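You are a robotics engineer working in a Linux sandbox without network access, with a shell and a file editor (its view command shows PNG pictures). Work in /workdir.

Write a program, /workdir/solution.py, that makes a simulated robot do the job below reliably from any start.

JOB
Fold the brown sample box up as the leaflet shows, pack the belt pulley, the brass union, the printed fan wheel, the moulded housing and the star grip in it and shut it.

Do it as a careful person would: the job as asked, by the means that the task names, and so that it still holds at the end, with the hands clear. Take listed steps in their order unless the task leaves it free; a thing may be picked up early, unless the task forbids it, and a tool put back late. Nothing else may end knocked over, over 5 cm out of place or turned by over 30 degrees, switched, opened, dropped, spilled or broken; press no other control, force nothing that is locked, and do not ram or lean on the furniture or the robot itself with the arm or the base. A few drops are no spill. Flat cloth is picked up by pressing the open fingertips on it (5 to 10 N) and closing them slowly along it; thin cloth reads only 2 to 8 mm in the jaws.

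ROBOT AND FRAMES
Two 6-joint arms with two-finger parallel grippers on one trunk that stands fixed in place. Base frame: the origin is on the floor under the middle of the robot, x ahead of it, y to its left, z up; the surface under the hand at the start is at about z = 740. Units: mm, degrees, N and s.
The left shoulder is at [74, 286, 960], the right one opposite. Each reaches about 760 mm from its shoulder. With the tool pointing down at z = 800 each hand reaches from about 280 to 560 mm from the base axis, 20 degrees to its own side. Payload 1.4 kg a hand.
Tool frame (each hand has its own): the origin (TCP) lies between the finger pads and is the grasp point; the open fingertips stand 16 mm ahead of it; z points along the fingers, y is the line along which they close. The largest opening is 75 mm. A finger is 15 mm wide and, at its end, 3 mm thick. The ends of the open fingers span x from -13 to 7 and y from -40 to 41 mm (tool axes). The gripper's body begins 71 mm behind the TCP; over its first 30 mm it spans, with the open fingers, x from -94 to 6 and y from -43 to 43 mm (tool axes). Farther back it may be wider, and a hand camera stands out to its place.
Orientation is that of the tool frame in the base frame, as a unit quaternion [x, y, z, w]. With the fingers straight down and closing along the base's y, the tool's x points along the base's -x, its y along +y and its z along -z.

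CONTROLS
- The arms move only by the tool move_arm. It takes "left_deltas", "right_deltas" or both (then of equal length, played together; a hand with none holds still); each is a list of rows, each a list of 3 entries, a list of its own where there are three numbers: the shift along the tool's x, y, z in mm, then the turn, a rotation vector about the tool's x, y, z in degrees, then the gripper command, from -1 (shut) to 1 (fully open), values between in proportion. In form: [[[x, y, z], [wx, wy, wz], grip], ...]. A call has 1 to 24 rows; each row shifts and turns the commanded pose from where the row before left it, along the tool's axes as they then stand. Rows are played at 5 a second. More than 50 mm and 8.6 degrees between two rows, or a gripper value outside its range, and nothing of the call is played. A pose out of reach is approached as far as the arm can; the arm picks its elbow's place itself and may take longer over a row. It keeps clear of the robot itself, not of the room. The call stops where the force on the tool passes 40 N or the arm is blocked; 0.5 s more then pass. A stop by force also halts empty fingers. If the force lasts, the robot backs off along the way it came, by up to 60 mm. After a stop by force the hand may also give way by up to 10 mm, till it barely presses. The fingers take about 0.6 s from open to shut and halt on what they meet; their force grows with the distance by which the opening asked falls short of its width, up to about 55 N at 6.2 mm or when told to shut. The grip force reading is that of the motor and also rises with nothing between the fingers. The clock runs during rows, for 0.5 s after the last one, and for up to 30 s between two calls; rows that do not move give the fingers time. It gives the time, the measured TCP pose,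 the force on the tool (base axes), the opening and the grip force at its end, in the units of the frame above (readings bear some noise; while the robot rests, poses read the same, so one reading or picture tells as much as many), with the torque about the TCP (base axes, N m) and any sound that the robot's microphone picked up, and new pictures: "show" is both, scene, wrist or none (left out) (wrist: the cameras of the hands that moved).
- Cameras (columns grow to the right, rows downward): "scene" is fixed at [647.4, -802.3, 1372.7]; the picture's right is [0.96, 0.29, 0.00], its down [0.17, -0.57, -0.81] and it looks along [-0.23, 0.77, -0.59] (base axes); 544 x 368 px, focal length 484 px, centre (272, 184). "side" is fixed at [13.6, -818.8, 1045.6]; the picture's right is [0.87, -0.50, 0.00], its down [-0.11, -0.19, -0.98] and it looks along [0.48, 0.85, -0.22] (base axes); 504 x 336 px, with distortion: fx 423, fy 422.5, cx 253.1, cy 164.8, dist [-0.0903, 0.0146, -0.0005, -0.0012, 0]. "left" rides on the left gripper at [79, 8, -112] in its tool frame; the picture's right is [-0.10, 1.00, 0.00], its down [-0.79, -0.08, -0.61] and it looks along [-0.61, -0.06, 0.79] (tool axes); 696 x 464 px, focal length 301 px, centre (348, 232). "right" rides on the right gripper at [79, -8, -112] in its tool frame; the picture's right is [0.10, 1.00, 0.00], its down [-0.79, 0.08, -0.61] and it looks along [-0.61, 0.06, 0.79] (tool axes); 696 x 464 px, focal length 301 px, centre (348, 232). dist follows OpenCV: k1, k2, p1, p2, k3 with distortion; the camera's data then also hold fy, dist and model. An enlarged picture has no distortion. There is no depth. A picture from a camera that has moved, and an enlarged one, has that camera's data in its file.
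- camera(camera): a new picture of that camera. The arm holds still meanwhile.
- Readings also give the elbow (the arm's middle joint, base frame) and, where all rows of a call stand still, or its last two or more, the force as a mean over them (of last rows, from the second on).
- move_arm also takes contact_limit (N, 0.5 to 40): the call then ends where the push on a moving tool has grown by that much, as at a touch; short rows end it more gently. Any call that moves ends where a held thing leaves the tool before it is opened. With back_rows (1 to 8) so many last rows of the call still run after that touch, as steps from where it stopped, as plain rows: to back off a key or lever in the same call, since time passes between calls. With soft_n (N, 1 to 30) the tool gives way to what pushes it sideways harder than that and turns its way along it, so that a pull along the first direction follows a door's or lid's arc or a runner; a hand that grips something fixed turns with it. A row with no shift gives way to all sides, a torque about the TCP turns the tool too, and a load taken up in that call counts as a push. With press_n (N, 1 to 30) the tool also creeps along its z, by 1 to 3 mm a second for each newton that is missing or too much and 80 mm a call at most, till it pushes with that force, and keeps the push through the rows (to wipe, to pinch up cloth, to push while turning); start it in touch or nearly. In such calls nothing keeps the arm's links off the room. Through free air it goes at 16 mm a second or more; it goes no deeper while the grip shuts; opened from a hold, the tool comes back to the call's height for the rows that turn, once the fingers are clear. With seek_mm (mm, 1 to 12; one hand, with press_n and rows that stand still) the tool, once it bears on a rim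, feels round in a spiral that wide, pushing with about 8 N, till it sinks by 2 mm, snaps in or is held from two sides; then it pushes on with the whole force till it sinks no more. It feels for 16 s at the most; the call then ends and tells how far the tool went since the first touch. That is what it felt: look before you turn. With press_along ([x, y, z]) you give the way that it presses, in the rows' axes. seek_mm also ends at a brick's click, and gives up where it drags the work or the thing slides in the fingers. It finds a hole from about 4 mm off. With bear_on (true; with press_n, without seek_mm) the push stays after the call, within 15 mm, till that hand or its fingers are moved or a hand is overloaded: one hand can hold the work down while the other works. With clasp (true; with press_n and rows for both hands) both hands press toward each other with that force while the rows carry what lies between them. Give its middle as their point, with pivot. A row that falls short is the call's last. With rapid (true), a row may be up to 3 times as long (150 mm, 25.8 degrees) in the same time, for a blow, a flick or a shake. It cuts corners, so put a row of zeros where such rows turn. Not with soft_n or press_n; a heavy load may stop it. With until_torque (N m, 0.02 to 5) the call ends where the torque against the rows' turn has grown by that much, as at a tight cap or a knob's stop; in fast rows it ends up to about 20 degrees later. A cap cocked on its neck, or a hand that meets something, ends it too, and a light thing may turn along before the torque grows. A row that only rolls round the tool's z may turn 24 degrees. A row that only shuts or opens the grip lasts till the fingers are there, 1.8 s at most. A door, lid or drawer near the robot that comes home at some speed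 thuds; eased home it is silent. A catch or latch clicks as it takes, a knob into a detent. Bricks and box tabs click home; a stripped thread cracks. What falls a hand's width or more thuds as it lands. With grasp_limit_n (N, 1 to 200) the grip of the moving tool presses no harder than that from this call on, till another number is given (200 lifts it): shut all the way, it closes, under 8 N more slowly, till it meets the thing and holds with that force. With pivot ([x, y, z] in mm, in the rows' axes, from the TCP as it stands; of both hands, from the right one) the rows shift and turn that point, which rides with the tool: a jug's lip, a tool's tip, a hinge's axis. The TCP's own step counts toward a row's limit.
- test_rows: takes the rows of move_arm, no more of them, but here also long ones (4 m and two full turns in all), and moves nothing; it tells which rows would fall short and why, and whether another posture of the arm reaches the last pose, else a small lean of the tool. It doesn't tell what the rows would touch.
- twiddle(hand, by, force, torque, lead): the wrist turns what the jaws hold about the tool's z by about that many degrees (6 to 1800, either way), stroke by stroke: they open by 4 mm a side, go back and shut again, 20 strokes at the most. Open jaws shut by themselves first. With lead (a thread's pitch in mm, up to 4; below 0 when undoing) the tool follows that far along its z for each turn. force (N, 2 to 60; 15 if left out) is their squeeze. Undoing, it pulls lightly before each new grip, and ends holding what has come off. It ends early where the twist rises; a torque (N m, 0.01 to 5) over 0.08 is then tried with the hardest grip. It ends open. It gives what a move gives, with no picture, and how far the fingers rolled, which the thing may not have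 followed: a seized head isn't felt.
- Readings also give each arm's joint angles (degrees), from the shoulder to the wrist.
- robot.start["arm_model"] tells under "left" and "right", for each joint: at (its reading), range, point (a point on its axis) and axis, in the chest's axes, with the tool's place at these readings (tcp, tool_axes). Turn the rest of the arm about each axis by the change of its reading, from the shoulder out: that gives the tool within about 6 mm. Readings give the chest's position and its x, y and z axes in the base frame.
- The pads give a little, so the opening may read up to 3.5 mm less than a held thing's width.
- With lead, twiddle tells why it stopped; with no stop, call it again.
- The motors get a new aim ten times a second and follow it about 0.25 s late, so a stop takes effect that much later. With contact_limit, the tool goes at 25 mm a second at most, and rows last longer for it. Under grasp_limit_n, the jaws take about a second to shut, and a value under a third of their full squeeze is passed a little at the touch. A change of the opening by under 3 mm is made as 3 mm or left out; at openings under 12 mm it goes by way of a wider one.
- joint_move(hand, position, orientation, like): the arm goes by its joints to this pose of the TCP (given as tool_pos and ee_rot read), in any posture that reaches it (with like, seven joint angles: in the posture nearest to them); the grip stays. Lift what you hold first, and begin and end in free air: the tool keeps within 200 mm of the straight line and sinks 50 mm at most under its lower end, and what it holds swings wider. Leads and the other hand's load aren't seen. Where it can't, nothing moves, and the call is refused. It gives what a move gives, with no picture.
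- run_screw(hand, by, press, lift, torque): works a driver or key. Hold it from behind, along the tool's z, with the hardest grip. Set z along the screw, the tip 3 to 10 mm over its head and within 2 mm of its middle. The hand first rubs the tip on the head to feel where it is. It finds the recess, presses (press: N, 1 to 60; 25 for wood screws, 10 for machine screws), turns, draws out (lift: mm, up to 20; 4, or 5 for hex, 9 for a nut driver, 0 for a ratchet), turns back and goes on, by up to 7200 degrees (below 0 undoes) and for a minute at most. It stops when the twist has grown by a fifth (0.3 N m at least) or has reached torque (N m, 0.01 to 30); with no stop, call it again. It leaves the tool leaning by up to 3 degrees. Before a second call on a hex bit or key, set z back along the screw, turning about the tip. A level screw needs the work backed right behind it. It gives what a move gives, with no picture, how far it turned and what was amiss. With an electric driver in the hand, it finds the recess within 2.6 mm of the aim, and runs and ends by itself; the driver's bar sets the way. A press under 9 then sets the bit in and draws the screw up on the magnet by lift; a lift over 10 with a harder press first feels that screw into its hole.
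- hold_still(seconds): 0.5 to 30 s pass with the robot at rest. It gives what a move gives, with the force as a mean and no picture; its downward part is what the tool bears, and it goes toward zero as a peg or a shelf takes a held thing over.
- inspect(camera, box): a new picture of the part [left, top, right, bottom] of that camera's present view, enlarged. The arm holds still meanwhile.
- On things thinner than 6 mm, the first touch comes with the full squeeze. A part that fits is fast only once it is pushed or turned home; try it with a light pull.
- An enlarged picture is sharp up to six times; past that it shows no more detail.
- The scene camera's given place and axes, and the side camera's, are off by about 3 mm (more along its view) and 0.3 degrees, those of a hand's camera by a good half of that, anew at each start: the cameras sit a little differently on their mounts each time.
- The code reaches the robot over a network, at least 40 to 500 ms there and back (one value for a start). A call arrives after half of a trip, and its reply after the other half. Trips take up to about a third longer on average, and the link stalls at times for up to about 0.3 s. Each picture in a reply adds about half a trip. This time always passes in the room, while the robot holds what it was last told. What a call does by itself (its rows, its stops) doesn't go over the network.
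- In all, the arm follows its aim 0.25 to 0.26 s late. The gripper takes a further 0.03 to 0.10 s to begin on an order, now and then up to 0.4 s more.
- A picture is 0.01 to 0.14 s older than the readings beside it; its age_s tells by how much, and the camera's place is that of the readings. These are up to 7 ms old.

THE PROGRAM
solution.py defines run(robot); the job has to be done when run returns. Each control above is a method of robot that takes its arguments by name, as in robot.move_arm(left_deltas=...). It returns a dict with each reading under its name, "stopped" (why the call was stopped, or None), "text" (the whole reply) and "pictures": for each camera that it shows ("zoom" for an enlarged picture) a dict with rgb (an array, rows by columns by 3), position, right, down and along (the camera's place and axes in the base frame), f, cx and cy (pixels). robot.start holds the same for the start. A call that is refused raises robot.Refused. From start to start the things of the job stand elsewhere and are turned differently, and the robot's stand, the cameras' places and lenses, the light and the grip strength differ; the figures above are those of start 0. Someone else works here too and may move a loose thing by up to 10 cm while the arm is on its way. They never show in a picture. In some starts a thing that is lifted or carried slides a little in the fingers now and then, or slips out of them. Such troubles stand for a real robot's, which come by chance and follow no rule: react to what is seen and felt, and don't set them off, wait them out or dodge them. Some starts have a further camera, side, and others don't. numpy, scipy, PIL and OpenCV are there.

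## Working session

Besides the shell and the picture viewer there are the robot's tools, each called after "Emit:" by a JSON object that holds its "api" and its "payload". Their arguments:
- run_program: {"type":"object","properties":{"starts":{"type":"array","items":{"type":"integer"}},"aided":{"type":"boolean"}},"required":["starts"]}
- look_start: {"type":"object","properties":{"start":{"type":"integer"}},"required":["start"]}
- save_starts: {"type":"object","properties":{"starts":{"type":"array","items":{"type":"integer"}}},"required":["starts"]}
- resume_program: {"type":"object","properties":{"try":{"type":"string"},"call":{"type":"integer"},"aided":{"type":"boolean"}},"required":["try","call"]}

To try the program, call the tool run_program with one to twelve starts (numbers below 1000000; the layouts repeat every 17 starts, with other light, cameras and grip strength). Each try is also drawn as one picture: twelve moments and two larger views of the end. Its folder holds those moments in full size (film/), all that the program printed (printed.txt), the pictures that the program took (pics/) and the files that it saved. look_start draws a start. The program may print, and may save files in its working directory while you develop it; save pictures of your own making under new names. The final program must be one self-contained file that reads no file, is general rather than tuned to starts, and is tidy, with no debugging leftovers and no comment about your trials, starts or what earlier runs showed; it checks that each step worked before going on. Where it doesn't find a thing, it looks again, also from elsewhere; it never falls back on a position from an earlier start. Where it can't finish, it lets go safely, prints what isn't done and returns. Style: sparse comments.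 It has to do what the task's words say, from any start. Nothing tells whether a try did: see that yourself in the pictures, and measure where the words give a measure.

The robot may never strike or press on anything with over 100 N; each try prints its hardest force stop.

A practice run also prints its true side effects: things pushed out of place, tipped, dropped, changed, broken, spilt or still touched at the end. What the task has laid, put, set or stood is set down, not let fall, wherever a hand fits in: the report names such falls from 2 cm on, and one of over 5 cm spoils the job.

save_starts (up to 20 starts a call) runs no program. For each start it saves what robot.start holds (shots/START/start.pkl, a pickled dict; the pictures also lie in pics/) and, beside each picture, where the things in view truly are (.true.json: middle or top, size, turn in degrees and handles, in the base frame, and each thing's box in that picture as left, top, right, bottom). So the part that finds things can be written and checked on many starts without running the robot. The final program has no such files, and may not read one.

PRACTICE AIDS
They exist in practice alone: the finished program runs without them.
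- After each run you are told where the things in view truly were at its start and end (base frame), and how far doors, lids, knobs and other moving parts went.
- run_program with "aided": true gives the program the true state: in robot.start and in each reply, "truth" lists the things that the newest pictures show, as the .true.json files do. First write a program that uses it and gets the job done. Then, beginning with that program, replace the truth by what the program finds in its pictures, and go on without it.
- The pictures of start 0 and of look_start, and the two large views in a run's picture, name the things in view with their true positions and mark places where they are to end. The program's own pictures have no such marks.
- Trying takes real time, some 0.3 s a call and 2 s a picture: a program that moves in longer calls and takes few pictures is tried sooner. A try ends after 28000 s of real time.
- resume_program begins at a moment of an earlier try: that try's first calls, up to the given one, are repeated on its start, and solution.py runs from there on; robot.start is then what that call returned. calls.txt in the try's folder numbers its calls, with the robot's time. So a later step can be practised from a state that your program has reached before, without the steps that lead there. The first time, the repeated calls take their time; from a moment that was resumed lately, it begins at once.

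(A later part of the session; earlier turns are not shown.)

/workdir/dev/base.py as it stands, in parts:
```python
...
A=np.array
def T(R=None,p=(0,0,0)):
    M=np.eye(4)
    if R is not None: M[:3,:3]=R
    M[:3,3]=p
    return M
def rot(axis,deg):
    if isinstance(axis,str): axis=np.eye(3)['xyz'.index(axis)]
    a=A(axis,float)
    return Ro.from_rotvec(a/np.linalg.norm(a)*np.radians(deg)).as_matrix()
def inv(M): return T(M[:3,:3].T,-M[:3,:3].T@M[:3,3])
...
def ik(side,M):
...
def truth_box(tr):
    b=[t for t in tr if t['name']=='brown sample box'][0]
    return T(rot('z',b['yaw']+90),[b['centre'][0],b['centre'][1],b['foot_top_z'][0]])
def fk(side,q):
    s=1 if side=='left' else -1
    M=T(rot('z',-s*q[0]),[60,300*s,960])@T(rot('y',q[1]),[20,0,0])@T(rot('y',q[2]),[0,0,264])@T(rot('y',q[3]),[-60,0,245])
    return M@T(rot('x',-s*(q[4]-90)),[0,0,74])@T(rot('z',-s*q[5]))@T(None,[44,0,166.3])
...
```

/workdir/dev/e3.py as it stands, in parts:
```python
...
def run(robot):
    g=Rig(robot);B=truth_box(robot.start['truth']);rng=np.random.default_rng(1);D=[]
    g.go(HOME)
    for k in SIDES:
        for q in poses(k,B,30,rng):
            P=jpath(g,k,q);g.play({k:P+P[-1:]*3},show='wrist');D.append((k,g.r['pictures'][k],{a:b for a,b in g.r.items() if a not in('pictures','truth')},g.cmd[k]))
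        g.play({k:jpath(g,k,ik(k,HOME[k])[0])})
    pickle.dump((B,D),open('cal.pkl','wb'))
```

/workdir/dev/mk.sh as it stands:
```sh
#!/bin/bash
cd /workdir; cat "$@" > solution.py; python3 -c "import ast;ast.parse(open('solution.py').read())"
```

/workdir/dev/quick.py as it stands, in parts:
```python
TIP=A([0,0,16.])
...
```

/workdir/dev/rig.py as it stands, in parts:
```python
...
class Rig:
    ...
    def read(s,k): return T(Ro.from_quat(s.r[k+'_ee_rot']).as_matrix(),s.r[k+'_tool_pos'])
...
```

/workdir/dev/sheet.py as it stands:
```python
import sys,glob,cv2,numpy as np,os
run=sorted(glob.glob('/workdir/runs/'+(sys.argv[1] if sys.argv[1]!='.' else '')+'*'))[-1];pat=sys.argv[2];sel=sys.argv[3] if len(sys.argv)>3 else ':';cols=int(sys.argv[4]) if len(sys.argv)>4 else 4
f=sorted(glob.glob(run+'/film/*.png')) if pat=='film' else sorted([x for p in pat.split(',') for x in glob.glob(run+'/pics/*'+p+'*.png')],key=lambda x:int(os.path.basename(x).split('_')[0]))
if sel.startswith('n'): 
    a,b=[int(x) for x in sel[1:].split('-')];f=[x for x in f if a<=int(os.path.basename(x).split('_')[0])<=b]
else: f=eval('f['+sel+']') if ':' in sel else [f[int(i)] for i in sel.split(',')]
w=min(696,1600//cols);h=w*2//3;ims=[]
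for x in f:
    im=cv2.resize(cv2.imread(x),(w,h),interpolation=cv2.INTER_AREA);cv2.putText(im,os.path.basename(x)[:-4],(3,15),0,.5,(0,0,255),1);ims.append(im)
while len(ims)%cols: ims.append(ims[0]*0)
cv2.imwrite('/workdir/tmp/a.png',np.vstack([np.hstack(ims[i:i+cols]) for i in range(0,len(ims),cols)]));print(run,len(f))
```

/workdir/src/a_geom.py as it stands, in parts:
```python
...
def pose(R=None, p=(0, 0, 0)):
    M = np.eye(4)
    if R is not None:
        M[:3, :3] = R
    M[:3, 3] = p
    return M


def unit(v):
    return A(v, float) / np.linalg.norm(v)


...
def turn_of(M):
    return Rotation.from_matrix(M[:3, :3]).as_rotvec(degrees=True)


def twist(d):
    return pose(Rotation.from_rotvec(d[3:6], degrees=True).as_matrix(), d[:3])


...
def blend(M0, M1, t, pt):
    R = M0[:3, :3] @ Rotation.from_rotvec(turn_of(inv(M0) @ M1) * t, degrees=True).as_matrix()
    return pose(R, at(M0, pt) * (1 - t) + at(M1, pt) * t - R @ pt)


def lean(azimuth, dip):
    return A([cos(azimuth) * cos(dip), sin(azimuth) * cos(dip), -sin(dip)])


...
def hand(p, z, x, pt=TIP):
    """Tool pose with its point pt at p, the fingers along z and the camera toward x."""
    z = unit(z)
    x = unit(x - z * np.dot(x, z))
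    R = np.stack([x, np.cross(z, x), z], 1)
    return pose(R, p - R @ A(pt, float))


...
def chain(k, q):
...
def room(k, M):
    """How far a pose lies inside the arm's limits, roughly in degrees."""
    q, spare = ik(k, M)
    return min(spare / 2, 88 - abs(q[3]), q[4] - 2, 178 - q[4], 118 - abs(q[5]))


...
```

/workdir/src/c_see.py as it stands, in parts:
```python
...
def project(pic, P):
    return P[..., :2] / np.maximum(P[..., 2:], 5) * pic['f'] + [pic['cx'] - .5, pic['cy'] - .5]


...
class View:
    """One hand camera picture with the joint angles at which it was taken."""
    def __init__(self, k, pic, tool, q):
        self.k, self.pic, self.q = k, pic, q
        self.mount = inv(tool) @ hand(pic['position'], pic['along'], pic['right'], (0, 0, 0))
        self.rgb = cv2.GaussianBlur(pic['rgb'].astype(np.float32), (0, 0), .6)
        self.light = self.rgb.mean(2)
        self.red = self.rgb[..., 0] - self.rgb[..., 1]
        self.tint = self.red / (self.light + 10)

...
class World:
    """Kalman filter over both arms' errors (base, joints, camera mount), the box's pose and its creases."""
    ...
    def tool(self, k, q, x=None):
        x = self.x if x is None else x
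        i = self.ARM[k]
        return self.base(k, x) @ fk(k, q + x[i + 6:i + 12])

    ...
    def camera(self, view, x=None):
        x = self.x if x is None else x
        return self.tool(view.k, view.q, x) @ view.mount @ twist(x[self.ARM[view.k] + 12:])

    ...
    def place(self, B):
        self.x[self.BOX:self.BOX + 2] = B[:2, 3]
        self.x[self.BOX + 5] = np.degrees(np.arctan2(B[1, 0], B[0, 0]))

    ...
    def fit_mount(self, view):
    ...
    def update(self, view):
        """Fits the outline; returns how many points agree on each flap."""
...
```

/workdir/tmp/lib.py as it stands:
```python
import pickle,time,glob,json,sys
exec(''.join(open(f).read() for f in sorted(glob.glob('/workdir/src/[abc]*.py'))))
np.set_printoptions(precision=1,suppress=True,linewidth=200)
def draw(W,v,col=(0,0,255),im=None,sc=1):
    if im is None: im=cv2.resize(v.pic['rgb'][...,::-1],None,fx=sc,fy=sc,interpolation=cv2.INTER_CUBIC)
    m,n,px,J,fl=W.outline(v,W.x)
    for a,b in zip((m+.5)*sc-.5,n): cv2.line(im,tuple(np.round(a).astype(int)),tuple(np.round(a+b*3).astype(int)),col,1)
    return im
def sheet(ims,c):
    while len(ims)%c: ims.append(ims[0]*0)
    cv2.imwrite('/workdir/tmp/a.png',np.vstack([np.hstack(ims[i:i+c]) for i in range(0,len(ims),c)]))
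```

```bash
cd /workdir
cat > src/d_move.py <<'E'


# ---------------------------------------------------------------- moving

class Way:
    """A true tool pose to pass, with the push (at the tool point pt) and the twist to be exerted there."""

    def __init__(self, M, width=None, push=(0, 0, 0), pt=TIP, torque=(0, 0, 0), speed=30, swing=False):
        self.M, self.width, self.speed, self.swing = M, width, speed, swing
        self.push, self.pt, self.torque = A(push, float), A(pt, float), A(torque, float)

    def but(self, **changes):
        return Way(**{**vars(self), **changes})

    def moved(self, D, **changes):
        return self.but(M=D @ self.M, **changes)

    def shifted(self, d, **changes):
        return self.moved(pose(None, d), **changes)

    def seen_from(self, B):
        return self.moved(B, push=B[:3, :3] @ self.push, torque=B[:3, :3] @ self.torque)

    def load(self, k, q):
        joints, M = chain(k, q)
        p = at(M, self.pt)
        return A([axis @ (np.cross(p - J[:3, 3], self.push) / 1000 + self.torque) for axis, J in joints])


class Hands:
    def __init__(self, robot, world):
        self.robot, self.world, self.reply = robot, world, robot.start
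        self.sent = {k: self.reading(k) for k in SIGN}
        self.width = {k: self.reply[k + '_width'] for k in SIGN}
        self.drift = {k: np.zeros(6) for k in SIGN}
        self.aim = {k: ik(k, self.sent[k])[0] for k in SIGN}
        self.load = {k: np.zeros(6) for k in SIGN}

    def reading(self, k):
        return pose(Rotation.from_quat(self.reply[k + '_ee_rot']).as_matrix(), self.reply[k + '_tool_pos'])

    def joints(self, k):
        q = ik(k, self.reading(k))[0]
        return q + sag(k, q) + .08 * (q - ik(k, self.sent[k])[0]) - [.1 * self.drift[k][0], 0, 0, 0, 0, 0]

    def where(self, k):
        return self.world.tool(k, self.joints(k))

    def bearing(self, k):
        """The force that the hand exerts."""
        return -A(self.reply[k + '_ft_force'])

    def view(self, k):
        pic = self.reply['pictures'].get(k) or self.robot.camera(camera=k)['pictures'][k]
        return View(k, pic, self.reading(k), self.joints(k))

    def leg(self, k, way):
        """The way from the present aim as a function of 0..1, and the rows it needs."""
        q0, q1, load0 = self.aim[k], self.world.joints(k, way.M), self.load[k]
        M0, M1, load1 = fk(k, q0), fk(k, q1), way.load(k, q1)

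        def point(t):
            q = q0 + (q1 - q0) * t if way.swing else ik(k, blend(M0, M1, t, way.pt))[0]
            return q, load0 + (load1 - load0) * t
        marks = [fk(k, q + load / STIFF) for q, load in map(point, np.linspace(0, 1, 7))]
        steps = [inv(a) @ b for a, b in zip(marks, marks[1:])]
        need = 6 * max(max(np.linalg.norm(D[:3, 3]) / way.speed,
                           np.linalg.norm(turn_of(D)) / min(7.2, 1.5 + way.speed / 3)) for D in steps)
        return point, max(1, int(np.ceil(need)))

    def move(self, plan, rest=0, look=False, **options):
        """plan: for each hand a list of ways, played leg by leg together. False if the arm was stopped."""
        plan = {k: ways if isinstance(ways, list) else [ways] for k, ways in plan.items()}
        rows = {k: [] for k in plan}
        for i in range(max(map(len, plan.values()))):
            ways = {k: ways[min(i, len(ways) - 1)] for k, ways in plan.items()}
            legs = {k: self.leg(k, way) for k, way in ways.items()}
            n = max(need for _, need in legs.values())
            for k, way in ways.items():
                self.width[k] = self.width[k] if way.width is None else way.width
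                for j in range(n):
                    q, self.load[k] = legs[k][0]((j + 1) / n)
                    self.drift[k] = np.clip(self.drift[k] + (q - self.aim[k]) / .3, -1, 1)
                    self.aim[k] = q
                    rows[k].append((fk(k, q + 1.08 * self.load[k] / STIFF + FRICTION * self.drift[k]), self.width[k]))
        return self.play({k: r + r[-1:] * (3 if look else rest) for k, r in rows.items()}, look, **options)

    def play(self, rows, look, **options):
        total = max(map(len, rows.values()))
        for i in range(0, total, 24):
            call = dict(options)
            for k in rows:
                call[k + '_deltas'] = []
                for M, width in rows[k][i:i + 24]:
                    D = inv(self.sent[k]) @ M
                    d = np.r_[D[:3, 3], turn_of(D)]
                    d /= max(1, np.linalg.norm(d[:3]) / 49, np.linalg.norm(d[3:]) / 8.5)
                    self.sent[k] = self.sent[k] @ twist(d)
                    call[k + '_deltas'].append([d[:3].tolist(), d[3:].tolist(), float(np.clip(width / 37.5 - 1, -1, 1))])
            if look and i + 24 >= total:
                call['show'] = 'wrist'
            self.reply = self.robot.move_arm(**call)
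            if self.reply['stopped']:
                for k in rows:
                    self.sent[k], self.load[k] = self.reading(k), np.zeros(6)
                    self.aim[k] = ik(k, self.sent[k])[0]
                return False
        return True
E
cat > dev/x.py <<'E'


import pickle,builtins
np.set_printoptions(precision=1,suppress=True,linewidth=220)
_log=None
def print(*a):
    global _log
    if _log is None: _log=open('log.txt','w')
    builtins.print(*a,file=_log,flush=True)
class Spy:
    """records truth and views"""
    def __init__(s,robot): s.r=robot;s.start=robot.start;s.n=0;s.ang={};s.B=None;s.things={};s.take(robot.start);s.t=0
    def take(s,r):
        s.t=r.get('clock',0)
        for t in r.get('truth') or []:
            if 'now' in t: s.ang[t['name'][17:].replace('lid wing','wing').replace('wall top','top').replace(' wall','')]=(t['now'],s.n)
            elif t['name']=='brown sample box': s.B=pose(rot(Z,t['yaw']+90),[*t['centre'][:2],740]);s.tilt=(t['tilt'],t['centre'][2])
            s.things[t['name']]=t
        if r.get('stopped'): print('STOP',s.n,r['stopped'][:150])
        if 'sound' in r.get('text','') or 'click' in r.get('text',''): print('SOUND',s.n,[l for l in r['text'].split('\n') if 'sound' in l or 'click' in l])
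    def __getattr__(s,name):
        def f(**k):
            r=getattr(s.r,name)(**k);s.n+=1;s.take(r);return r
        return f
    def a(s,*names): return {n:(s.ang[n][0] if s.ang[n][1]==s.n else f'({s.ang[n][0]})') for n in names if n in s.ang}
class Dev:
    def __init__(s,robot):
        s.spy=Spy(robot);s.w=World(740);s.w.place(s.spy.B);s.h=Hands(s.spy,s.w);s.views=[]
    def go(s,plan,B=None,**kw):
        B=s.w.box() if B is None else B
        plan={k:[w.seen_from(B) for w in (v if isinstance(v,list) else [v])] for k,v in plan.items()}
        for k,v in plan.items():
            for w in v:
                if room(k,w.M)<1: print('LIMIT',s.spy.n,k,*ik(k,w.M))
        r=s.h.move(plan,**kw)
        if kw.get('look'):
            for k in plan: s.look(k)
        return r
    def look(s,k):
        v=s.h.view(k);s.views.append((s.spy.n,k,v.pic,s.h.reading(k),v.q,s.w.x.copy(),s.w.P.copy(),dict(s.spy.ang),s.spy.B))
        if s.h.reply[k+'_width']>74: s.w.fit_mount(v)
        b=at(inv(s.w.box())@s.h.where(k),TIP);g=s.w.update(v);print('  look',s.spy.n,k,sum(g.values()),at(inv(s.w.box())@s.h.where(k),TIP)-b);return g
    def save(s): pickle.dump(s.views,open('views.pkl','wb'))
    def zoom(s,P,size,cam='side'):
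        pics=s.spy.start['pictures'];cam=cam if cam in pics else 'scene';c=pics[cam];C=hand(c['position'],c['along'],c['right'],(0,0,0));Pc=at(inv(C)@s.w.box(),P);m=project(c,Pc);h=size/2*c['f']/Pc[2];H,W=c['rgb'].shape[:2]
        s.spy.inspect(camera=cam,box=[int(x) for x in (max(0,m[0]-h*W/H),max(0,m[1]-h),min(W,m[0]+h*W/H),min(H,m[1]+h))])
    def rep(s,tag,k,pts=(TIP,),names=()):
        B=s.w.box();print(s.spy.n,tag,*[at(inv(B)@s.h.where(k),p) for p in pts],'F',B[:3,:3].T@s.h.bearing(k),'w',s.h.reply[k+'_width'],'B',s.spy.B[:2,3],round(np.degrees(np.arctan2(s.spy.B[1,0],s.spy.B[0,0]))),s.spy.tilt,s.spy.a(*names))
    def calibrate(s):
        B=pose(None,s.w.box()[:3,3])
        for p,z,x in (([-60,150,170],lean(-20,85),[-1,.3,0]),([-20,150,110],lean(-80,60),[0,1,0]),([-30,130,130],lean(0,70),[0,1,0]),([0,110,90],lean(-60,70),[0,-1,0]),([-30,150,90],lean(-60,88),[-.3,1,0])):
            s.go({k:Way(hand(A(p)*[1,m,1],A(z)*[1,m,1],A(x)*[1,m,1]),75,swing=True,speed=40) for k,m in SIGN.items()},B=B,look=True)
E
cat > dev/e4.py <<'E'
def run(robot):
    g=Dev(robot);g.calibrate();k,o='right','left';N=('right side','left side');E=-136.9
    f1,f2=A([5,31,16.]),A([5,-31,16.])
    def W(v,z,lam,roll,yaw,F=(0,0,0),pt=f1,u=None,**kw):
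        R=rot(X,lam)@rot(Z,yaw)@rot(Y,roll);return Way(hand([(31 if pt[1]>0 else -31) if u is None else u,v,z],R@-Z,R@Y,pt),60,F,pt,**kw)
    H=lambda u,v,z,f=0,el=80,**kw:Way(hand([u,v,z],lean(-90,el),[-1,0,0]),0,[0,0,-f],**kw)
    print(at(W(E,0,0,0,0).M,[f1,f2]),at(W(E,0,0,-10,4).M,[f1,f2]))
    g.go({k:W(E-4,25,3,1.5,4,swing=True),o:H(25,105,40,swing=True)},look=True)
    g.go({o:[H(25,105,3,speed=10),H(25,105,3,14,speed=10)],k:W(E-3,8,3,1.5,4,speed=10)},rest=1);g.rep('hold',o)
    g.go({k:[W(E-3,0,3,1.5,4,speed=5),W(E-3,0,3,1.5,4,[0,0,-3],speed=5)]},rest=1);g.rep('down',k,(f1,f2),N)
    g.go({k:[W(E,0,3,1.5,4,[0,5,-2],speed=6)]},rest=1);g.rep('in',k,(f1,f2),N);g.zoom([0,E,10],90)
    for z in (6,14):
        g.go({k:W(E,z,3+z/2,-(z-2)/1.08,4,[0,4,.5],speed=3)},rest=1);g.rep('roll',k,(f1,f2),N);g.zoom([0,E,10],90)
    g.go({k:W(E+2,4,18,-11,-4,[0,3,.5],f2,speed=3)},rest=1);g.rep('yaw',k,(f1,f2),N);g.zoom([0,E,10],90)
    g.go({k:[W(E+4,4,20,0,-4,[0,2,.5],f2,speed=4),W(E+5,4,20,0,0,[0,1,.3],f2,speed=4)]},rest=1);g.rep('level',k,(f1,f2),N);g.zoom([0,E,10],90)
    g.go({o:[H(25,105,3),H(0,90,30),H(0,-60,30,el=40),H(0,-84,5,el=40,speed=10),H(0,-84,4,15,el=40,speed=10)]},rest=1);g.rep('hold',o,names=N);g.zoom([0,E,10],120)
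    c=A([5,0,16.])
    def arc(a,f,r=37):
        lam=np.interp(a,[0,20,45],[20,24,35]);d=A([0,-cos(a),sin(a)]);n=A([0,sin(a),cos(a)]);p=A([0,-91.3,1.4])+d*r-n*1.4
        if a<90-lam:
            e=A([0,-91.3,1.4])+d*45.5-n*1.4;p=e+9*A([0,sin(lam),-cos(lam)]);n=unit(n+A([0,.5,0]))
        return W(p[1],p[2],lam,0,0,n*f,c,0,speed=5)
    for top in (30,45,60,90,120):
        a0=max(12,g.spy.ang[N[0]][0])
        for a in np.arange(a0+8,top+9,15):
            a=min(a,top);g.go({k:arc(a,min(8,a*.25))},rest=1);g.rep(f'arc {a}',k,(c,),N)
        g.zoom([0,E+30,20],120)
        for a in np.arange(top-15,top-61,-15):
            g.go({k:arc(max(a,12),0)},rest=1);g.rep(f'back {a}',k,(c,),N)
            if g.spy.ang[N[0]][0]>a+6 or a<12: break
    g.spy.hold_still(seconds=10);g.zoom([0,E+30,20],120);g.rep('wait',k,(c,),N);g.save()
E
dev/mk.sh src/[a-d]*.py dev/x.py dev/e4.py
```

```text
(no output)
```

Emit:
{"api": "run_program", "payload": {"starts": [4], "aided": true}}

```text
start 4: the program ran to its end; ended at 156 s after 71 calls; force stops 0; side effects: return box is still touched; picture: runs/014_start4/film.png
truly, at the start (base frame, mm): brown sample box middle [415.0, -12.0, 741.0], turned -87.0 degrees; belt pulley middle [312.0, 252.0, 748.0], turned -93.0 degrees; brown sample box inside top [417.0, -12.0, 743.0], turned -87.0 degrees; brass union middle [420.0, 229.0, 749.0], turned -16.0 degrees; printed fan wheel middle [243.0, -194.0, 749.0], turned -96.0 degrees; moulded housing middle [393.0, -239.0, 748.0], turned 61.0 degrees; star grip middle [308.0, -313.0, 749.0], turned -71.0 degrees; brown sample box left front ear middle [314.0, 96.0, 741.0], turned to -0.0 degrees (shut 90.0, open 0.0); brown sample box left side middle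 [408.0, 102.0, 741.0], turned to 0.0 degrees (shut 90.0, open 0.0); brown sample box front wall middle [324.0, -18.0, 741.0], turned to -0.0 degrees (shut 90.0, open 0.0); brown sample box wall top middle [298.0, -20.0, 741.0], turned to -0.0 degrees (shut 90.0, open 0.0); brown sample box inner wall middle [272.0, -21.0, 741.0], turned to 0.0 degrees (shut 90.0, open 0.0); brown sample box right front ear middle [328.0, -132.0, 741.0], turned to -0.0 degrees (shut 90.0, open 0.0); brown sample box left back ear middle [499.0, 107.0, 741.0], turned to 0.0 degrees (shut 90.0, open 0.0); brown sample box back wall middle [507.0, -7.0, 741.0], turned to -0.0 degrees (shut 90.0, open 0.0); brown sample box right side middle [422.0, -126.0, 741.0], turned to 0.0 degrees (shut 90.0, open 0.0)
truly, at the end (base frame, mm): brown sample box middle [415.0, -12.0, 741.0], turned -87.0 degrees; belt pulley middle [312.0, 252.0, 748.0], turned -93.0 degrees; brown sample box inside top [417.0, -12.0, 743.0], turned -87.0 degrees; brass union middle [420.0, 229.0, 749.0], turned -16.0 degrees; printed fan wheel middle [243.0, -194.0, 749.0], turned -96.0 degrees; moulded housing middle [393.0, -239.0, 748.0], turned 61.0 degrees; star grip middle [308.0, -313.0, 749.0], turned -71.0 degrees; brown sample box right side middle [422.0, -126.0, 742.0], turned to 0.1 degrees (shut 90.0, open 0.0); brown sample box right back ear middle [513.0, -121.0, 742.0], turned to 0.1 degrees (shut 90.0, open 0.0); brown sample box right front ear middle [328.0, -132.0, 742.0], turned to 0.0 degrees (shut 90.0, open 0.0); brown sample box back wall middle [507.0, -7.0, 741.0], turned to 0.1 degrees (shut 90.0, open 0.0); brown sample box front wall middle [323.0, -18.0, 742.0], turned to 0.0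 degrees (shut 90.0, open 0.0); brown sample box wall top middle [298.0, -19.0, 742.0], turned to -0.0 degrees (shut 90.0, open 0.0); brown sample box inner wall middle [272.0, -21.0, 742.0], turned to -0.0 degrees (shut 90.0, open 0.0); brown sample box right lid wing middle [602.0, -105.0, 741.0], turned to 0.0 degrees (shut 90.0, open 0.0); brown sample box left side middle [408.0, 102.0, 742.0], turned to -0.0 degrees (shut 90.0, open 0.0)
truly, parts that move: brown sample box left front ear turns from 90 (shut) to 0 (open) degrees: -0 at the start, -0 to -0 on the way, 0 at the end; brown sample box left side turns from 90 (shut) to 0 (open) degrees: 0 at the start, 0 to 1.3 on the way, -0 at the end; brown sample box front wall turns from 90 (shut) to 0 (open) degrees: -0 at the start, -0 to -0 on the way, 0 at the end; brown sample box wall top turns from 90 (shut) to 0 (open) degrees: -0 at the start, -0 to -0 on the way, -0 at the end; brown sample box inner wall turns from 90 (shut) to 0 (open) degrees: 0 at the start, 0 to 0 on the way, -0 at the end; brown sample box right front ear turns from 90 (shut) to 0 (open) degrees: -0 at the start, -0 to -0 on the way, 0 at the end; brown sample box left back ear turns from 90 (shut) to 0 (open) degrees: 0 at the start, 0 to 0.1 on the way, 0.1 at the end; brown sample box back wall turns from 90 (shut) to 0 (open) degrees: -0 at the start, -0 to 0.5 on the way, 0.1 at the end
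```

```bash
cd /workdir; dev/lg; python3 dev/sheet.py . zoom : 4
```

```text
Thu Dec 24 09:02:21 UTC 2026
== runs/014_start4
  look 1 left 278 [ 1.2 -3.2  1.9]
  look 1 right 263 [22.4 -8.4  0.1]
  look 2 left 307 [0.5 0.9 0.2]
  look 2 right 294 [ 0.6 -0.8 -0.8]
  look 3 left 254 [-0.3 -0.5 -0.1]
  look 3 right 250 [ 0.4 -0.   0.5]
  look 5 left 168 [0.2 0.4 0.1]
  look 5 right 133 [ 0.1  0.5 -0.3]
  look 7 left 202 [-0.3 -0.   0. ]
  look 7 right 204 [-0.1 -0.1  0.1]
[[  31.  -136.9    0. ]
 [ -31.  -136.9    0. ]] [[  31.  -136.9    0. ]
 [ -29.9 -141.2  -10.8]]
  look 9 right 67 [-0.3  0.  -0.1]
  look 9 left 118 [ 0.2 -0.1  0.1]
10 hold [ 24.3 104.8   4.8] F [  1.2   0.  -16.3] w 0.0 B [415. -12.] 3 (0, 741.0) {}
11 down [  31.2 -140.2    0.7] [ -30.7 -144.3    2. ] F [-1.3 -0.5 -5.3] w 60.1 B [415. -12.] 3 (0, 741.0) {'right side': -0.0, 'left side': -0.0}
12 in [  30.7 -136.6    1. ] [ -31.1 -140.4    2.6] F [-1.4  6.3 -3.2] w 59.9 B [415. -12.] 3 (0, 741.0) {'right side': -0.1, 'left side': -0.0}
14 roll [  30.3 -135.3    6.4] [ -31.4 -139.2    1.7] F [-6.6  2.1  2.3] w 60.1 B [415. -12.] 3 (1, 744.0) {'right side': 0.1, 'left side': 1.3}
16 roll [  31.2 -114.6   22.5] [ -29.1 -118.6    8.8] F [-3.5  0.1 -0.2] w 60.1 B [415. -12.] 3 (0, 741.0) {'right side': 0.1, 'left side': -0.0}
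18 yaw [  30.  -127.6   22.5] [ -30.8 -120.5   12.3] F [-0.  -0.6 -1. ] w 60.1 B [415. -12.] 3 (0, 741.0) {'right side': 0.1, 'left side': -0.0}
20 level [  30.7 -125.1    7.1] [ -31.3 -125.     7. ] F [ 2.2  0.1 -1.3] w 60.1 B [415. -12.] 3 (0, 741.0) {'right side': -0.0, 'left side': -0.0}
23 hold [  3.5 -84.2   6.1] F [ -0.8   0.5 -15.4] w 0.0 B [415. -12.] 3 (0, 741.0) {'right side': 0.1, 'left side': 0.0}
25 arc 20 [   3.7 -108.7   26.1] F [ 1.  -0.9 -0.1] w 60.1 B [415. -12.] 3 (0, 741.0) {'right side': 0.1, 'left side': 0.0}
26 arc 30 [  4.9 -96.4  46.2] F [0.7 0.1 0.1] w 60.1 B [415. -12.] 3 (0, 741.0) {'right side': 0.1, 'left side': 0.0}
28 back 15 [   2.5 -127.8    7.3] F [ 1.2 -0.1 -0.3] w 60.1 B [415. -12.] 3 (0, 741.0) {'right side': 0.0, 'left side': 0.0}
29 back 0 [   2.6 -127.5    7.2] F [-0.9  0.4 -0.8] w 60.1 B [415. -12.] 3 (0, 741.0) {'right side': 0.0, 'left side': 0.0}
30 arc 20 [   4.8 -111.2   27.1] F [-0.6 -0.1  0.8] w 60.1 B [415. -12.] 3 (0, 741.0) {'right side': 0.1, 'left side': 0.0}
31 arc 35 [  1.5 -92.6  51.1] F [ 1.   0.2 -0.1] w 60.1 B [415. -12.] 3 (0, 741.0) {'right side': 0.1, 'left side': 0.0}
32 arc 45 [  0.1 -88.5  57.3] F [ 2.3 -0.  -0.7] w 60.1 B [415. -12.] 3 (0, 741.0) {'right side': 0.1, 'left side': 0.0}
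34 back 30 [   2.1 -125.8   16.8] F [-1.1 -0.5  0.9] w 60.1 B [415. -12.] 3 (0, 741.0) {'right side': 0.1, 'left side': 0.0}
35 back 15 [   0.4 -132.7    4.9] F [-1.5  0.3  0.5] w 60.1 B [415. -12.] 3 (0, 741.0) {'right side': 0.1, 'left side': 0.0}
36 back 0 [   0.4 -132.5    4.9] F [1.5 0.7 0.2] w 59.9 B [415. -12.] 3 (0, 741.0) {'right side': 0.1, 'left side': 0.0}
37 arc 20 [   2.7 -110.9   27.7] F [-0.3 -0.3  0.2] w 60.1 B [415. -12.] 3 (0, 741.0) {'right side': 0.1, 'left side': 0.0}
38 arc 35 [  1.8 -92.5  51.3] F [ 0.3 -0.1 -0.9] w 60.1 B [415. -12.] 3 (0, 741.0) {'right side': 0.1, 'left side': 0.0}
39 arc 50 [ -1.1 -85.7  57.5] F [ 0.9 -0.2 -0.5] w 60.1 B [415. -12.] 3 (0, 741.0) {'right side': 0.1, 'left side': 0.0}
40 arc 60 [  0.6 -82.6  63.6] F [0.6 0.2 2.2] w 60.1 B [415. -12.] 3 (0, 741.0) {'right side': 0.1, 'left side': 0.0}
42 back 45 [   0.2 -117.8   26. ] F [ 0.2 -1.3 -3.4] w 60.1 B [415. -12.] 3 (0, 741.0) {'right side': 0.1, 'left side': 0.0}
43 back 30 [   0.1 -127.8   14.9] F [-0.8  0.2  0.8] w 60.1 B [415. -12.] 3 (0, 741.0) {'right side': 0.1, 'left side': 0.0}
44 back 15 [   1.1 -131.9    4.7] F [1.3 0.  0.1] w 59.9 B [415. -12.] 3 (0, 741.0) {'right side': 0.1, 'left side': 0.0}
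45 back 0 [   1.5 -132.     4.8] F [ 1.3  0.8 -1.2] w 60.1 B [415. -12.] 3 (0, 741.0) {'right side': 0.1, 'left side': 0.0}
46 arc 20 [   4.9 -111.8   28.7] F [ 5.1 -0.4 -1.7] w 60.1 B [415. -12.] 3 (0, 741.0) {'right side': 0.1, 'left side': -0.0}
47 arc 35 [  1.2 -92.4  51.8] F [ 2.1 -1.1 -0.3] w 60.1 B [415. -12.] 3 (0, 741.0) {'right side': 0.1, 'left side': -0.0}
48 arc 50 [  0.5 -86.7  59.1] F [ 0.2 -0.5 -2. ] w 60.1 B [415. -12.] 3 (0, 741.0) {'right side': 0.1, 'left side': -0.0}
49 arc 65 [ -1.4 -79.1  63.9] F [1.9 0.1 0.6] w 60.1 B [415. -12.] 3 (0, 741.0) {'right side': 0.1, 'left side': -0.0}
50 arc 80 [ -4.4 -70.5  60.4] F [-1.6  0.1  0.1] w 60.1 B [415. -12.] 3 (0, 741.0) {'right side': 0.1, 'left side': -0.0}
51 arc 90 [ -4.9 -65.8  57.7] F [-0.7  0.4 -0.2] w 60.1 B [415. -12.] 3 (0, 741.0) {'right side': 0.1, 'left side': -0.0}
53 back 75 [  -2.2 -100.1   38.3] F [ 2.3 -1.  -0.2] w 60.1 B [415. -12.] 3 (0, 741.0) {'right side': 0.1, 'left side': -0.0}
54 back 60 [  -0.8 -108.5   33.4] F [ 1.2 -0.8 -1.3] w 60.1 B [415. -12.] 3 (0, 741.0) {'right side': 0.1, 'left side': -0.0}
55 back 45 [   1.2 -116.4   27. ] F [ 1.2 -0.9 -1.3] w 60.1 B [415. -12.] 3 (0, 741.0) {'right side': 0.1, 'left side': -0.0}
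56 back 30 [   0.8 -127.8   14.6] F [-0.7  0.1  1.2] w 60.1 B [415. -12.] 3 (0, 741.0) {'right side': 0.1, 'left side': -0.0}
57 arc 20 [   4.3 -112.8   24.4] F [ 4.3  1.6 -0.4] w 60.1 B [415. -12.] 3 (0, 741.0) {'right side': 0.1, 'left side': -0.0}
58 arc 35 [  1.7 -92.9  51.9] F [ 5.2 -2.7 -2.7] w 60.1 B [415. -12.] 3 (0, 741.0) {'right side': 0.1, 'left side': -0.0}
59 arc 50 [ -0.6 -86.1  58.1] F [ 1.6 -0.2 -0.7] w 60.1 B [415. -12.] 3 (0, 741.0) {'right side': 0.1, 'left side': -0.0}
60 arc 65 [ -1.4 -78.6  63.7] F [-2.6  0.8  0.9] w 60.1 B [415. -12.] 3 (0, 741.0) {'right side': 0.1, 'left side': -0.0}
61 arc 80 [ -5.2 -71.4  60.2] F [-1.3  0.1  1.1] w 60.1 B [415. -12.] 3 (0, 741.0) {'right side': 0.1, 'left side': -0.0}
62 arc 95 [ -7.8 -65.8  53. ] F [-0.2  0.8  0.5] w 60.1 B [415. -12.] 3 (0, 741.0) {'right side': 0.1, 'left side': -0.0}
63 arc 110 [ -8.5 -61.1  43.3] F [ 0.3  0.2 -1.5] w 60.1 B [415. -12.] 3 (0, 741.0) {'right side': 0.1, 'left side': -0.0}
64 arc 120 [ -8.3 -60.   41.3] F [ 1.3  2.7 -3. ] w 59.9 B [415. -12.] 3 (0, 741.0) {'right side': 0.1, 'left side': -0.0}
66 back 105 [ -3.8 -80.6  36.5] F [ 0.1 -0.1  1.1] w 60.1 B [415. -12.] 3 (0, 741.0) {'right side': 0.1, 'left side': -0.0}
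67 back 90 [ -1.3 -90.   38.5] F [-8.   0.4  3.9] w 60.1 B [415. -12.] 3 (0, 741.0) {'right side': 0.1, 'left side': -0.0}
68 back 75 [  0.1 -98.9  38.2] F [-0.6 -0.5 -0.1] w 60.1 B [415. -12.] 3 (0, 741.0) {'right side': 0.1, 'left side': -0.0}
69 back 60 [  -0.8 -109.3   34.5] F [ 2.5 -0.8 -0.5] w 60.1 B [415. -12.] 3 (0, 741.0) {'right side': 0.1, 'left side': -0.0}
71 wait [  -0.8 -109.3   34.5] F [ 2.5 -0.8 -0.5] w 60.1 B [415. -12.] 3 (0, 741.0) {'right side': 0.1, 'left side': -0.0}
/workdir/runs/014_start4 12
```

View /workdir/tmp/a.png

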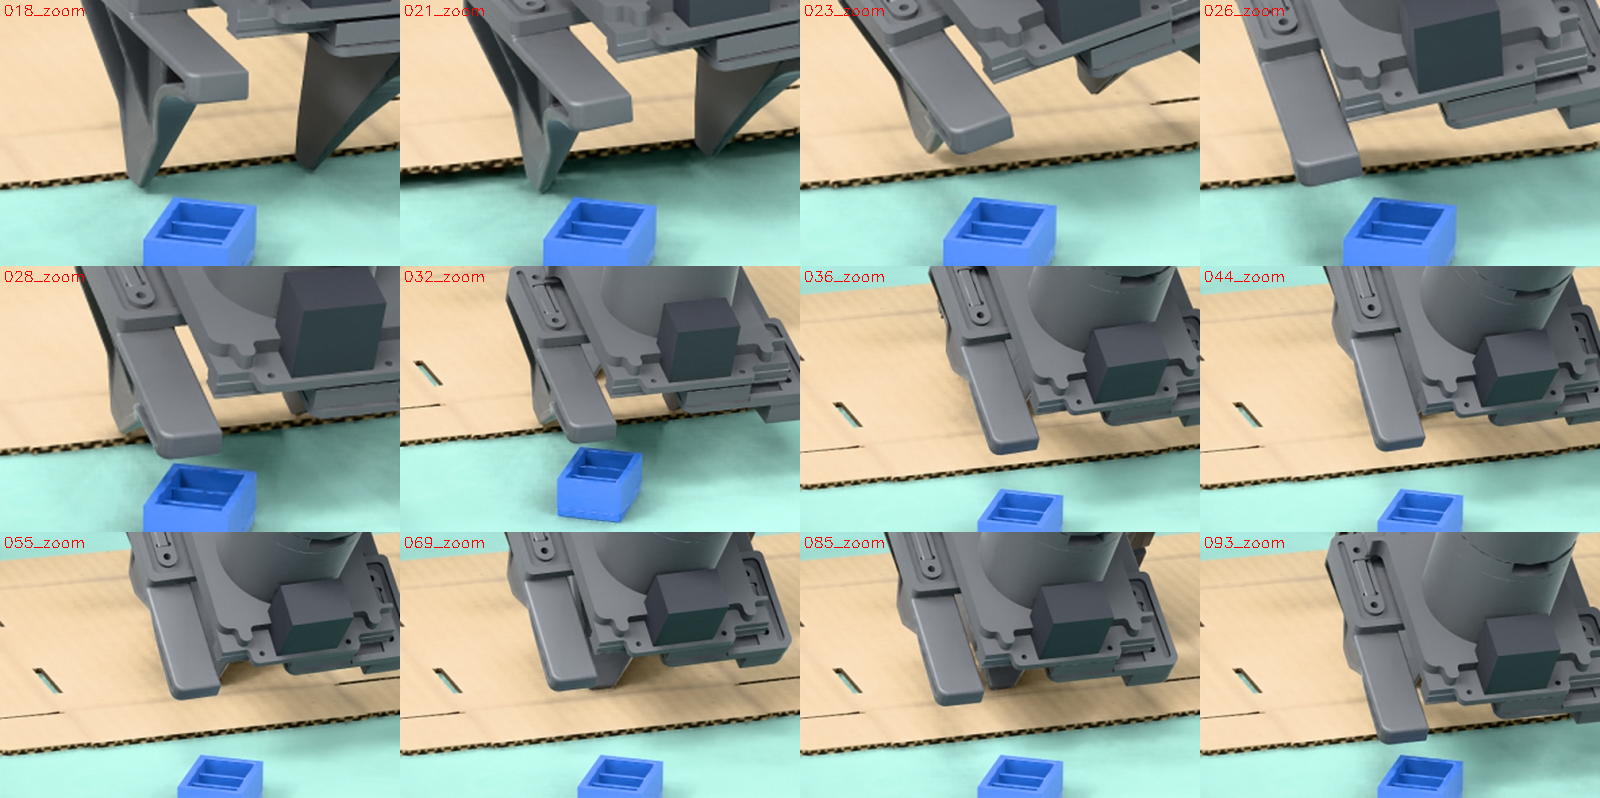

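```bash
cd /workdir; sed -i "s/g=s.w.update(v);print('  look',s.spy.n,k,sum(g.values()),at(inv(s.w.box())@s.h.where(k),TIP)-b);return g/g=s.w.update(v);d=at(inv(s.w.box())@s.h.where(k),TIP)-b\n        if s.spy.n>7 and (abs(d).max()>1.5 or sum(g.values())<30): print('  look',s.spy.n,k,sum(g.values()),d)\n        return g/" dev/x.py
cat > dev/e4.py <<'E'
def run(robot):
    g=Dev(robot);g.calibrate();k,o='right','left';N=('right side','left side');E=-136.9
    f1,f2,c=A([5,31,16.]),A([5,-31,16.]),A([5,0,16.])
    def W(v1,z1,v2,z2,lam,F=(0,0,0),**kw):
        y=unit([61,v1-v2,z1-z2]);x=rot(X,lam)@Y;x=unit(x-y*(x@y));return Way(hand([0,E+(v1+v2)/2,(z1+z2)/2],np.cross(x,y),x,c),60,F,c,**kw)
    H=lambda u,v,z,f=0,el=80,**kw:Way(hand([u,v,z],lean(-90,el),[-1,0,0]),0,[0,0,-f],**kw)
    g.go({k:W(-4,25,-8,25,3,swing=True),o:H(10,105,40,swing=True)},look=True)
    g.go({o:[H(10,105,3,speed=10),H(10,105,3,14,speed=10)],k:W(-4,8,-8,8,2,speed=10)},rest=1)
    V=[(2,6,4),(0,8,6),(3,5,3),(5,7,5),(-3,7,5),(1,7,5)]
    for i,(lam,z,n) in enumerate(V):
        g.go({k:[W(-3,0,-7,1.5,lam,speed=5),W(-3,0,-7,1.5,lam,[0,0,-3],speed=5),W(0,0,-4,1.5,lam,[0,n+1,-3],speed=6)]},rest=1)
        g.go({k:[W(0,z,-3,0,lam,[0,n,-1.5],speed=5),W(-4,z,0,0,lam,[0,n,-1.5],speed=5)]});g.rep(f'{V[i]}',k,(f1,f2),N[1:])
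        g.go({k:[W(-3,1,2,8,10,[0,n*.7,0],speed=5),W(4,1,2,10,20,[0,n*.5,0],speed=5),W(4,10,4,10,20,[0,1,.3],speed=5)]},rest=1);g.rep('   up',k,(f1,f2),N[1:]);g.zoom([0,E,10],90)
        ok=g.spy.tilt[1]>745
        if i<len(V)-1: g.go({k:[W(3,3,3,3,18,speed=8),W(-12,8,-12,8,lam,speed=8),W(-4,8,-8,8,lam,speed=8)]},look=True)
    if ok:
      g.go({o:[H(25,105,3),H(0,90,30),H(0,-60,30,el=40),H(0,-84,5,el=40,speed=10),H(0,-84,4,15,el=40,speed=10)]},rest=1);g.rep('hold',o,names=N);g.zoom([0,E,10],120)
      def arc(a,f,r=37):
        lam=np.interp(a,[0,20,45],[20,24,35]);d=A([0,-cos(a),sin(a)]);n=A([0,sin(a),cos(a)]);p=A([0,-91.3,1.4])+d*r-n*1.4
        if a<90-lam:
            e=A([0,-91.3,1.4])+d*45.5-n*1.4;p=e+10*A([0,sin(lam),-cos(lam)]);n=unit(n+A([0,.5,0]))
        return W(p[1]-E,p[2],p[1]-E,p[2],lam,n*f,speed=5)
      for top in (30,45,60,90,120):
        for a in np.arange(max(12,g.spy.ang[N[0]][0])+8,top+15,15): a=min(a,top);g.go({k:arc(a,min(6,a*.2))},rest=1)
        g.rep(f'arc {a}',k,(c,),N[:1]);g.zoom([0,E+30,20],120)
        if g.spy.ang[N[0]][0]<3: break
        for a in np.arange(top-15,top-61,-15):
            g.go({k:arc(max(a,15),0)},rest=1);g.rep(f'back {a}',k,(c,),N[:1])
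            if g.spy.ang[N[0]][0]>a+6 or a<16: break
      g.spy.hold_still(seconds=10);g.zoom([0,E+30,20],120);g.rep('wait',k,(c,),N)
    g.save()
E
dev/mk.sh src/[a-d]*.py dev/x.py dev/e4.py
```

```text
(no output)
```

Emit:
{"api": "run_program", "payload": {"starts": [4], "aided": true}}

```text
start 4: the program ran to its end; ended at 112 s after 39 calls; force stops 0; side effects: return box left side is still touched; picture: runs/015_start4/film.png
truly, at the start (base frame, mm): brown sample box middle [415.0, -12.0, 741.0], turned -87.0 degrees; belt pulley middle [312.0, 252.0, 748.0], turned -93.0 degrees; brown sample box inside top [417.0, -12.0, 743.0], turned -87.0 degrees; brass union middle [420.0, 229.0, 749.0], turned -16.0 degrees; printed fan wheel middle [243.0, -194.0, 749.0], turned -96.0 degrees; moulded housing middle [393.0, -239.0, 748.0], turned 61.0 degrees; star grip middle [308.0, -313.0, 749.0], turned -71.0 degrees; brown sample box left front ear middle [314.0, 96.0, 741.0], turned to -0.0 degrees (shut 90.0, open 0.0); brown sample box left side middle [408.0, 102.0, 741.0], turned to 0.0 degrees (shut 90.0, open 0.0); brown sample box front wall middle [324.0, -18.0, 741.0], turned to -0.0 degrees (shut 90.0, open 0.0); brown sample box wall top middle [298.0, -20.0, 741.0], turned to -0.0 degrees (shut 90.0, open 0.0); brown sample box inner wall middle [272.0, -21.0, 741.0], turned to 0.0 degrees (shut 90.0, open 0.0); brown sample box right front ear middle [328.0, -132.0, 741.0], turned to -0.0 degrees (shut 90.0, open 0.0); brown sample box left back ear middle [499.0, 107.0, 741.0], turned to 0.0 degrees (shut 90.0, open 0.0); brown sample box back wall middle [507.0, -7.0, 741.0], turned to -0.0 degrees (shut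 90.0, open 0.0); brown sample box right side middle [422.0, -126.0, 741.0], turned to 0.0 degrees (shut 90.0, open 0.0)
truly, at the end (base frame, mm): brown sample box middle [415.0, -11.0, 741.0], turned -87.0 degrees; belt pulley middle [312.0, 252.0, 748.0], turned -93.0 degrees; brown sample box inside top [417.0, -11.0, 743.0], turned -87.0 degrees; brass union middle [420.0, 229.0, 749.0], turned -16.0 degrees; printed fan wheel middle [243.0, -194.0, 749.0], turned -96.0 degrees; moulded housing middle [393.0, -239.0, 748.0], turned 61.0 degrees; star grip middle [308.0, -313.0, 749.0], turned -71.0 degrees; brown sample box left side middle [408.0, 103.0, 741.0], turned to -0.0 degrees (shut 90.0, open 0.0); brown sample box right side middle [422.0, -125.0, 742.0], turned to -0.0 degrees (shut 90.0, open 0.0); brown sample box left back ear middle [499.0, 108.0, 742.0], turned to 0.2 degrees (shut 90.0, open 0.0); brown sample box right front ear middle [328.0, -131.0, 742.0], turned to 0.0 degrees (shut 90.0, open 0.0); brown sample box right back ear middle [513.0, -119.0, 742.0], turned to 0.1 degrees (shut 90.0, open 0.0); brown sample box left front ear middle [314.0, 97.0, 742.0], turned to 0.1 degrees (shut 90.0, open 0.0); brown sample box back wall middle [507.0, -6.0, 742.0], turned to 0.1 degrees (shut 90.0, open 0.0); brown sample box front wall middle [324.0, -17.0, 742.0], turned to 0.2 degrees (shut 90.0, open 0.0); brown sample box wall top middle [298.0, -18.0, 742.0], turned to -0.0 degrees (shut 90.0, open 0.0)
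truly, parts that move: brown sample box left front ear turns from 90 (shut) to 0 (open) degrees: -0 at the start, -0 to 0.1 on the way, 0.1 at the end; brown sample box left side turns from 90 (shut) to 0 (open) degrees: 0 at the start, 0 to 3.1 on the way, -0 at the end; brown sample box front wall turns from 90 (shut) to 0 (open) degrees: -0 at the start, -0 to 0.2 on the way, 0.2 at the end; brown sample box wall top turns from 90 (shut) to 0 (open) degrees: -0 at the start, -0 to -0 on the way, -0 at the end; brown sample box inner wall turns from 90 (shut) to 0 (open) degrees: 0 at the start, 0 to 0 on the way, 0 at the end; brown sample box right front ear turns from 90 (shut) to 0 (open) degrees: -0 at the start, -0 to 0.1 on the way, 0 at the end; brown sample box left back ear turns from 90 (shut) to 0 (open) degrees: 0 at the start, 0 to 0.2 on the way, 0.2 at the end; brown sample box back wall turns from 90 (shut) to 0 (open) degrees: -0 at the start, -0 to 0.9 on the way, 0.1 at the end
```

```bash
cd /workdir; dev/lg | sed 's/ w 60.1//;s/ w 59.9//'; python3 dev/sheet.py . zoom : 4
```

```text
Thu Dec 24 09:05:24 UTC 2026
== runs/015_start4
12 (2, 6, 4) [  30.9 -139.6    6.8] [ -30.7 -136.7    0.5] F [-1.4  4.7 -1.3] B [415. -12.] 4 (0, 742.0) {'left side': 0.0}
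13    up [  29.8 -127.    12.5] [ -32.2 -126.9   12.8] F [-2.1 -0.2  0.8] B [415. -12.] 4 (0, 742.0) {'left side': 0.0}
17 (0, 8, 6) [  31.7 -139.4    8.4] [ -29.7 -136.5    0.1] F [-1.1  5.6 -1.3] B [415. -12.] 4 (2, 744.0) {'left side': 1.8}
18    up [  31.5 -134.6    8.5] [ -30.5 -134.1    8.4] F [-1.3  2.   2.1] B [415. -12.] 3 (3, 746.0) {'left side': 3.1}
22 (3, 5, 3) [  28.9 -139.6    5.4] [ -32.9 -136.4    0.7] F [-2.4  2.4 -1.4] B [415. -12.] 4 (0, 741.0) {'left side': -0.0}
23    up [  28.9 -129.8   11.3] [ -33.1 -129.7   11.3] F [-3.1 -0.5  2.3] B [415. -12.] 4 (0, 742.0) {'left side': -0.0}
27 (5, 7, 5) [  28.7 -139.1    8.4] [ -32.8 -136.3    1.3] F [-1.9  5.1 -1.9] B [415. -12.] 4 (0, 742.0) {'left side': 0.0}
28    up [  30.8 -127.5   13.4] [ -31.2 -127.5   13.5] F [-1.2 -0.3  0.5] B [415. -11.] 3 (0, 742.0) {'left side': 0.0}
32 (-3, 7, 5) [  30.5 -139.8    7.5] [ -31.  -136.7    0.3] F [-1.9  4.3 -1. ] B [415. -11.] 3 (0, 742.0) {'left side': 0.0}
33    up [  29.4 -127.8   12.4] [ -32.6 -127.7   12.4] F [-2.4  0.9  0.9] B [415. -11.] 3 (0, 741.0) {'left side': 0.0}
37 (1, 7, 5) [  29.7 -139.6    8.3] [ -31.8 -136.7    0.8] F [-5.2  3.8  1. ] B [415. -11.] 4 (0, 741.0) {'left side': -0.0}
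38    up [  29.2 -127.    13.8] [ -32.8 -127.    13.7] F [-6.3 -0.3  3.8] B [415. -11.] 3 (0, 741.0) {'left side': -0.0}
/workdir/runs/015_start4 6
```

```bash
cd /workdir
python3 - <<'E'
s=open('dev/e4.py').read()
s=s.replace("V=[(2,6,4),(0,8,6),(3,5,3),(5,7,5),(-3,7,5),(1,7,5)]","V=[(0,8,7),(0,8,6),(0,8,7.5),(-1,9,7),(1,9,7),(0,8,6)]").replace("H(10,105,3,14,","H(10,105,3,16,")
s=s.replace("        if i<len(V)-1:","        if ok: break\n        if i<len(V)-1:").replace("def run(robot):\n    g=Dev(robot);g.calibrate();","def side(g):\n    ")
s+='''
def ear(g):
    k,o='left','right';N=('left back ear','left side');pt=A([0,2.5,16.])
    def L(a,out=0,up=0,n=0,t=0,el=86,**kw):
        d=A([cos(a),0,sin(a)]);m=A([-sin(a),0,cos(a)]);p=A([66.3,110,1.4])+d*(53+out)+m*(up-1.4);R=rot(Y,-a*.7)
        M=hand(p,R@lean(180,el),Y,TIP);q=pt*[1,np.sign(-M[0,1]),1];return Way(hand(p,M[:3,2],Y,q),0,m*t-d*n,q,**kw)
    H=lambda z,f=0,**kw:Way(hand([-45,110,z],lean(75,50),[-1,0,0]),0,[0,0,-f],**kw)
    g.go({k:L(0,4,25,swing=True),o:H(40,swing=True)},look=True)
    g.go({o:[H(4,speed=10),H(4,16,speed=10)],k:L(0,4,8,speed=10)},rest=1);g.rep('hold',o)
    for top in (25,40,60):
        a0=max(0,g.spy.ang[N[0]][0])
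        if a0>5: break
        g.go({k:[L(0,3,0,speed=5),L(0,3,0,0,-3,speed=5),L(0,0,0,6,-3,speed=6)]},rest=1);g.rep('in',k,names=N)
        for a in np.arange(5,top+1,5):
            g.go({k:L(a,0,0,6.5,min(2,a*.07),speed=4)},rest=1);g.rep(f'up {a}',k,names=N[:1])
            if g.spy.ang[N[0]][0]<a-8: break
        g.zoom([100,110,15],100,'scene');a=max(g.spy.ang[N[0]][0],0)
        g.go({k:[L(a,10,0,speed=8),L(0,20,15)]},rest=1);g.rep('off',k,names=N)
def run(robot):
    g=Dev(robot);g.calibrate();(side if g.spy.B[1,3]<0 else ear)(g)
'''
open('dev/e4.py','w').write(s)
E
dev/mk.sh src/[a-d]*.py dev/x.py dev/e4.py
```

```text
(no output)
```

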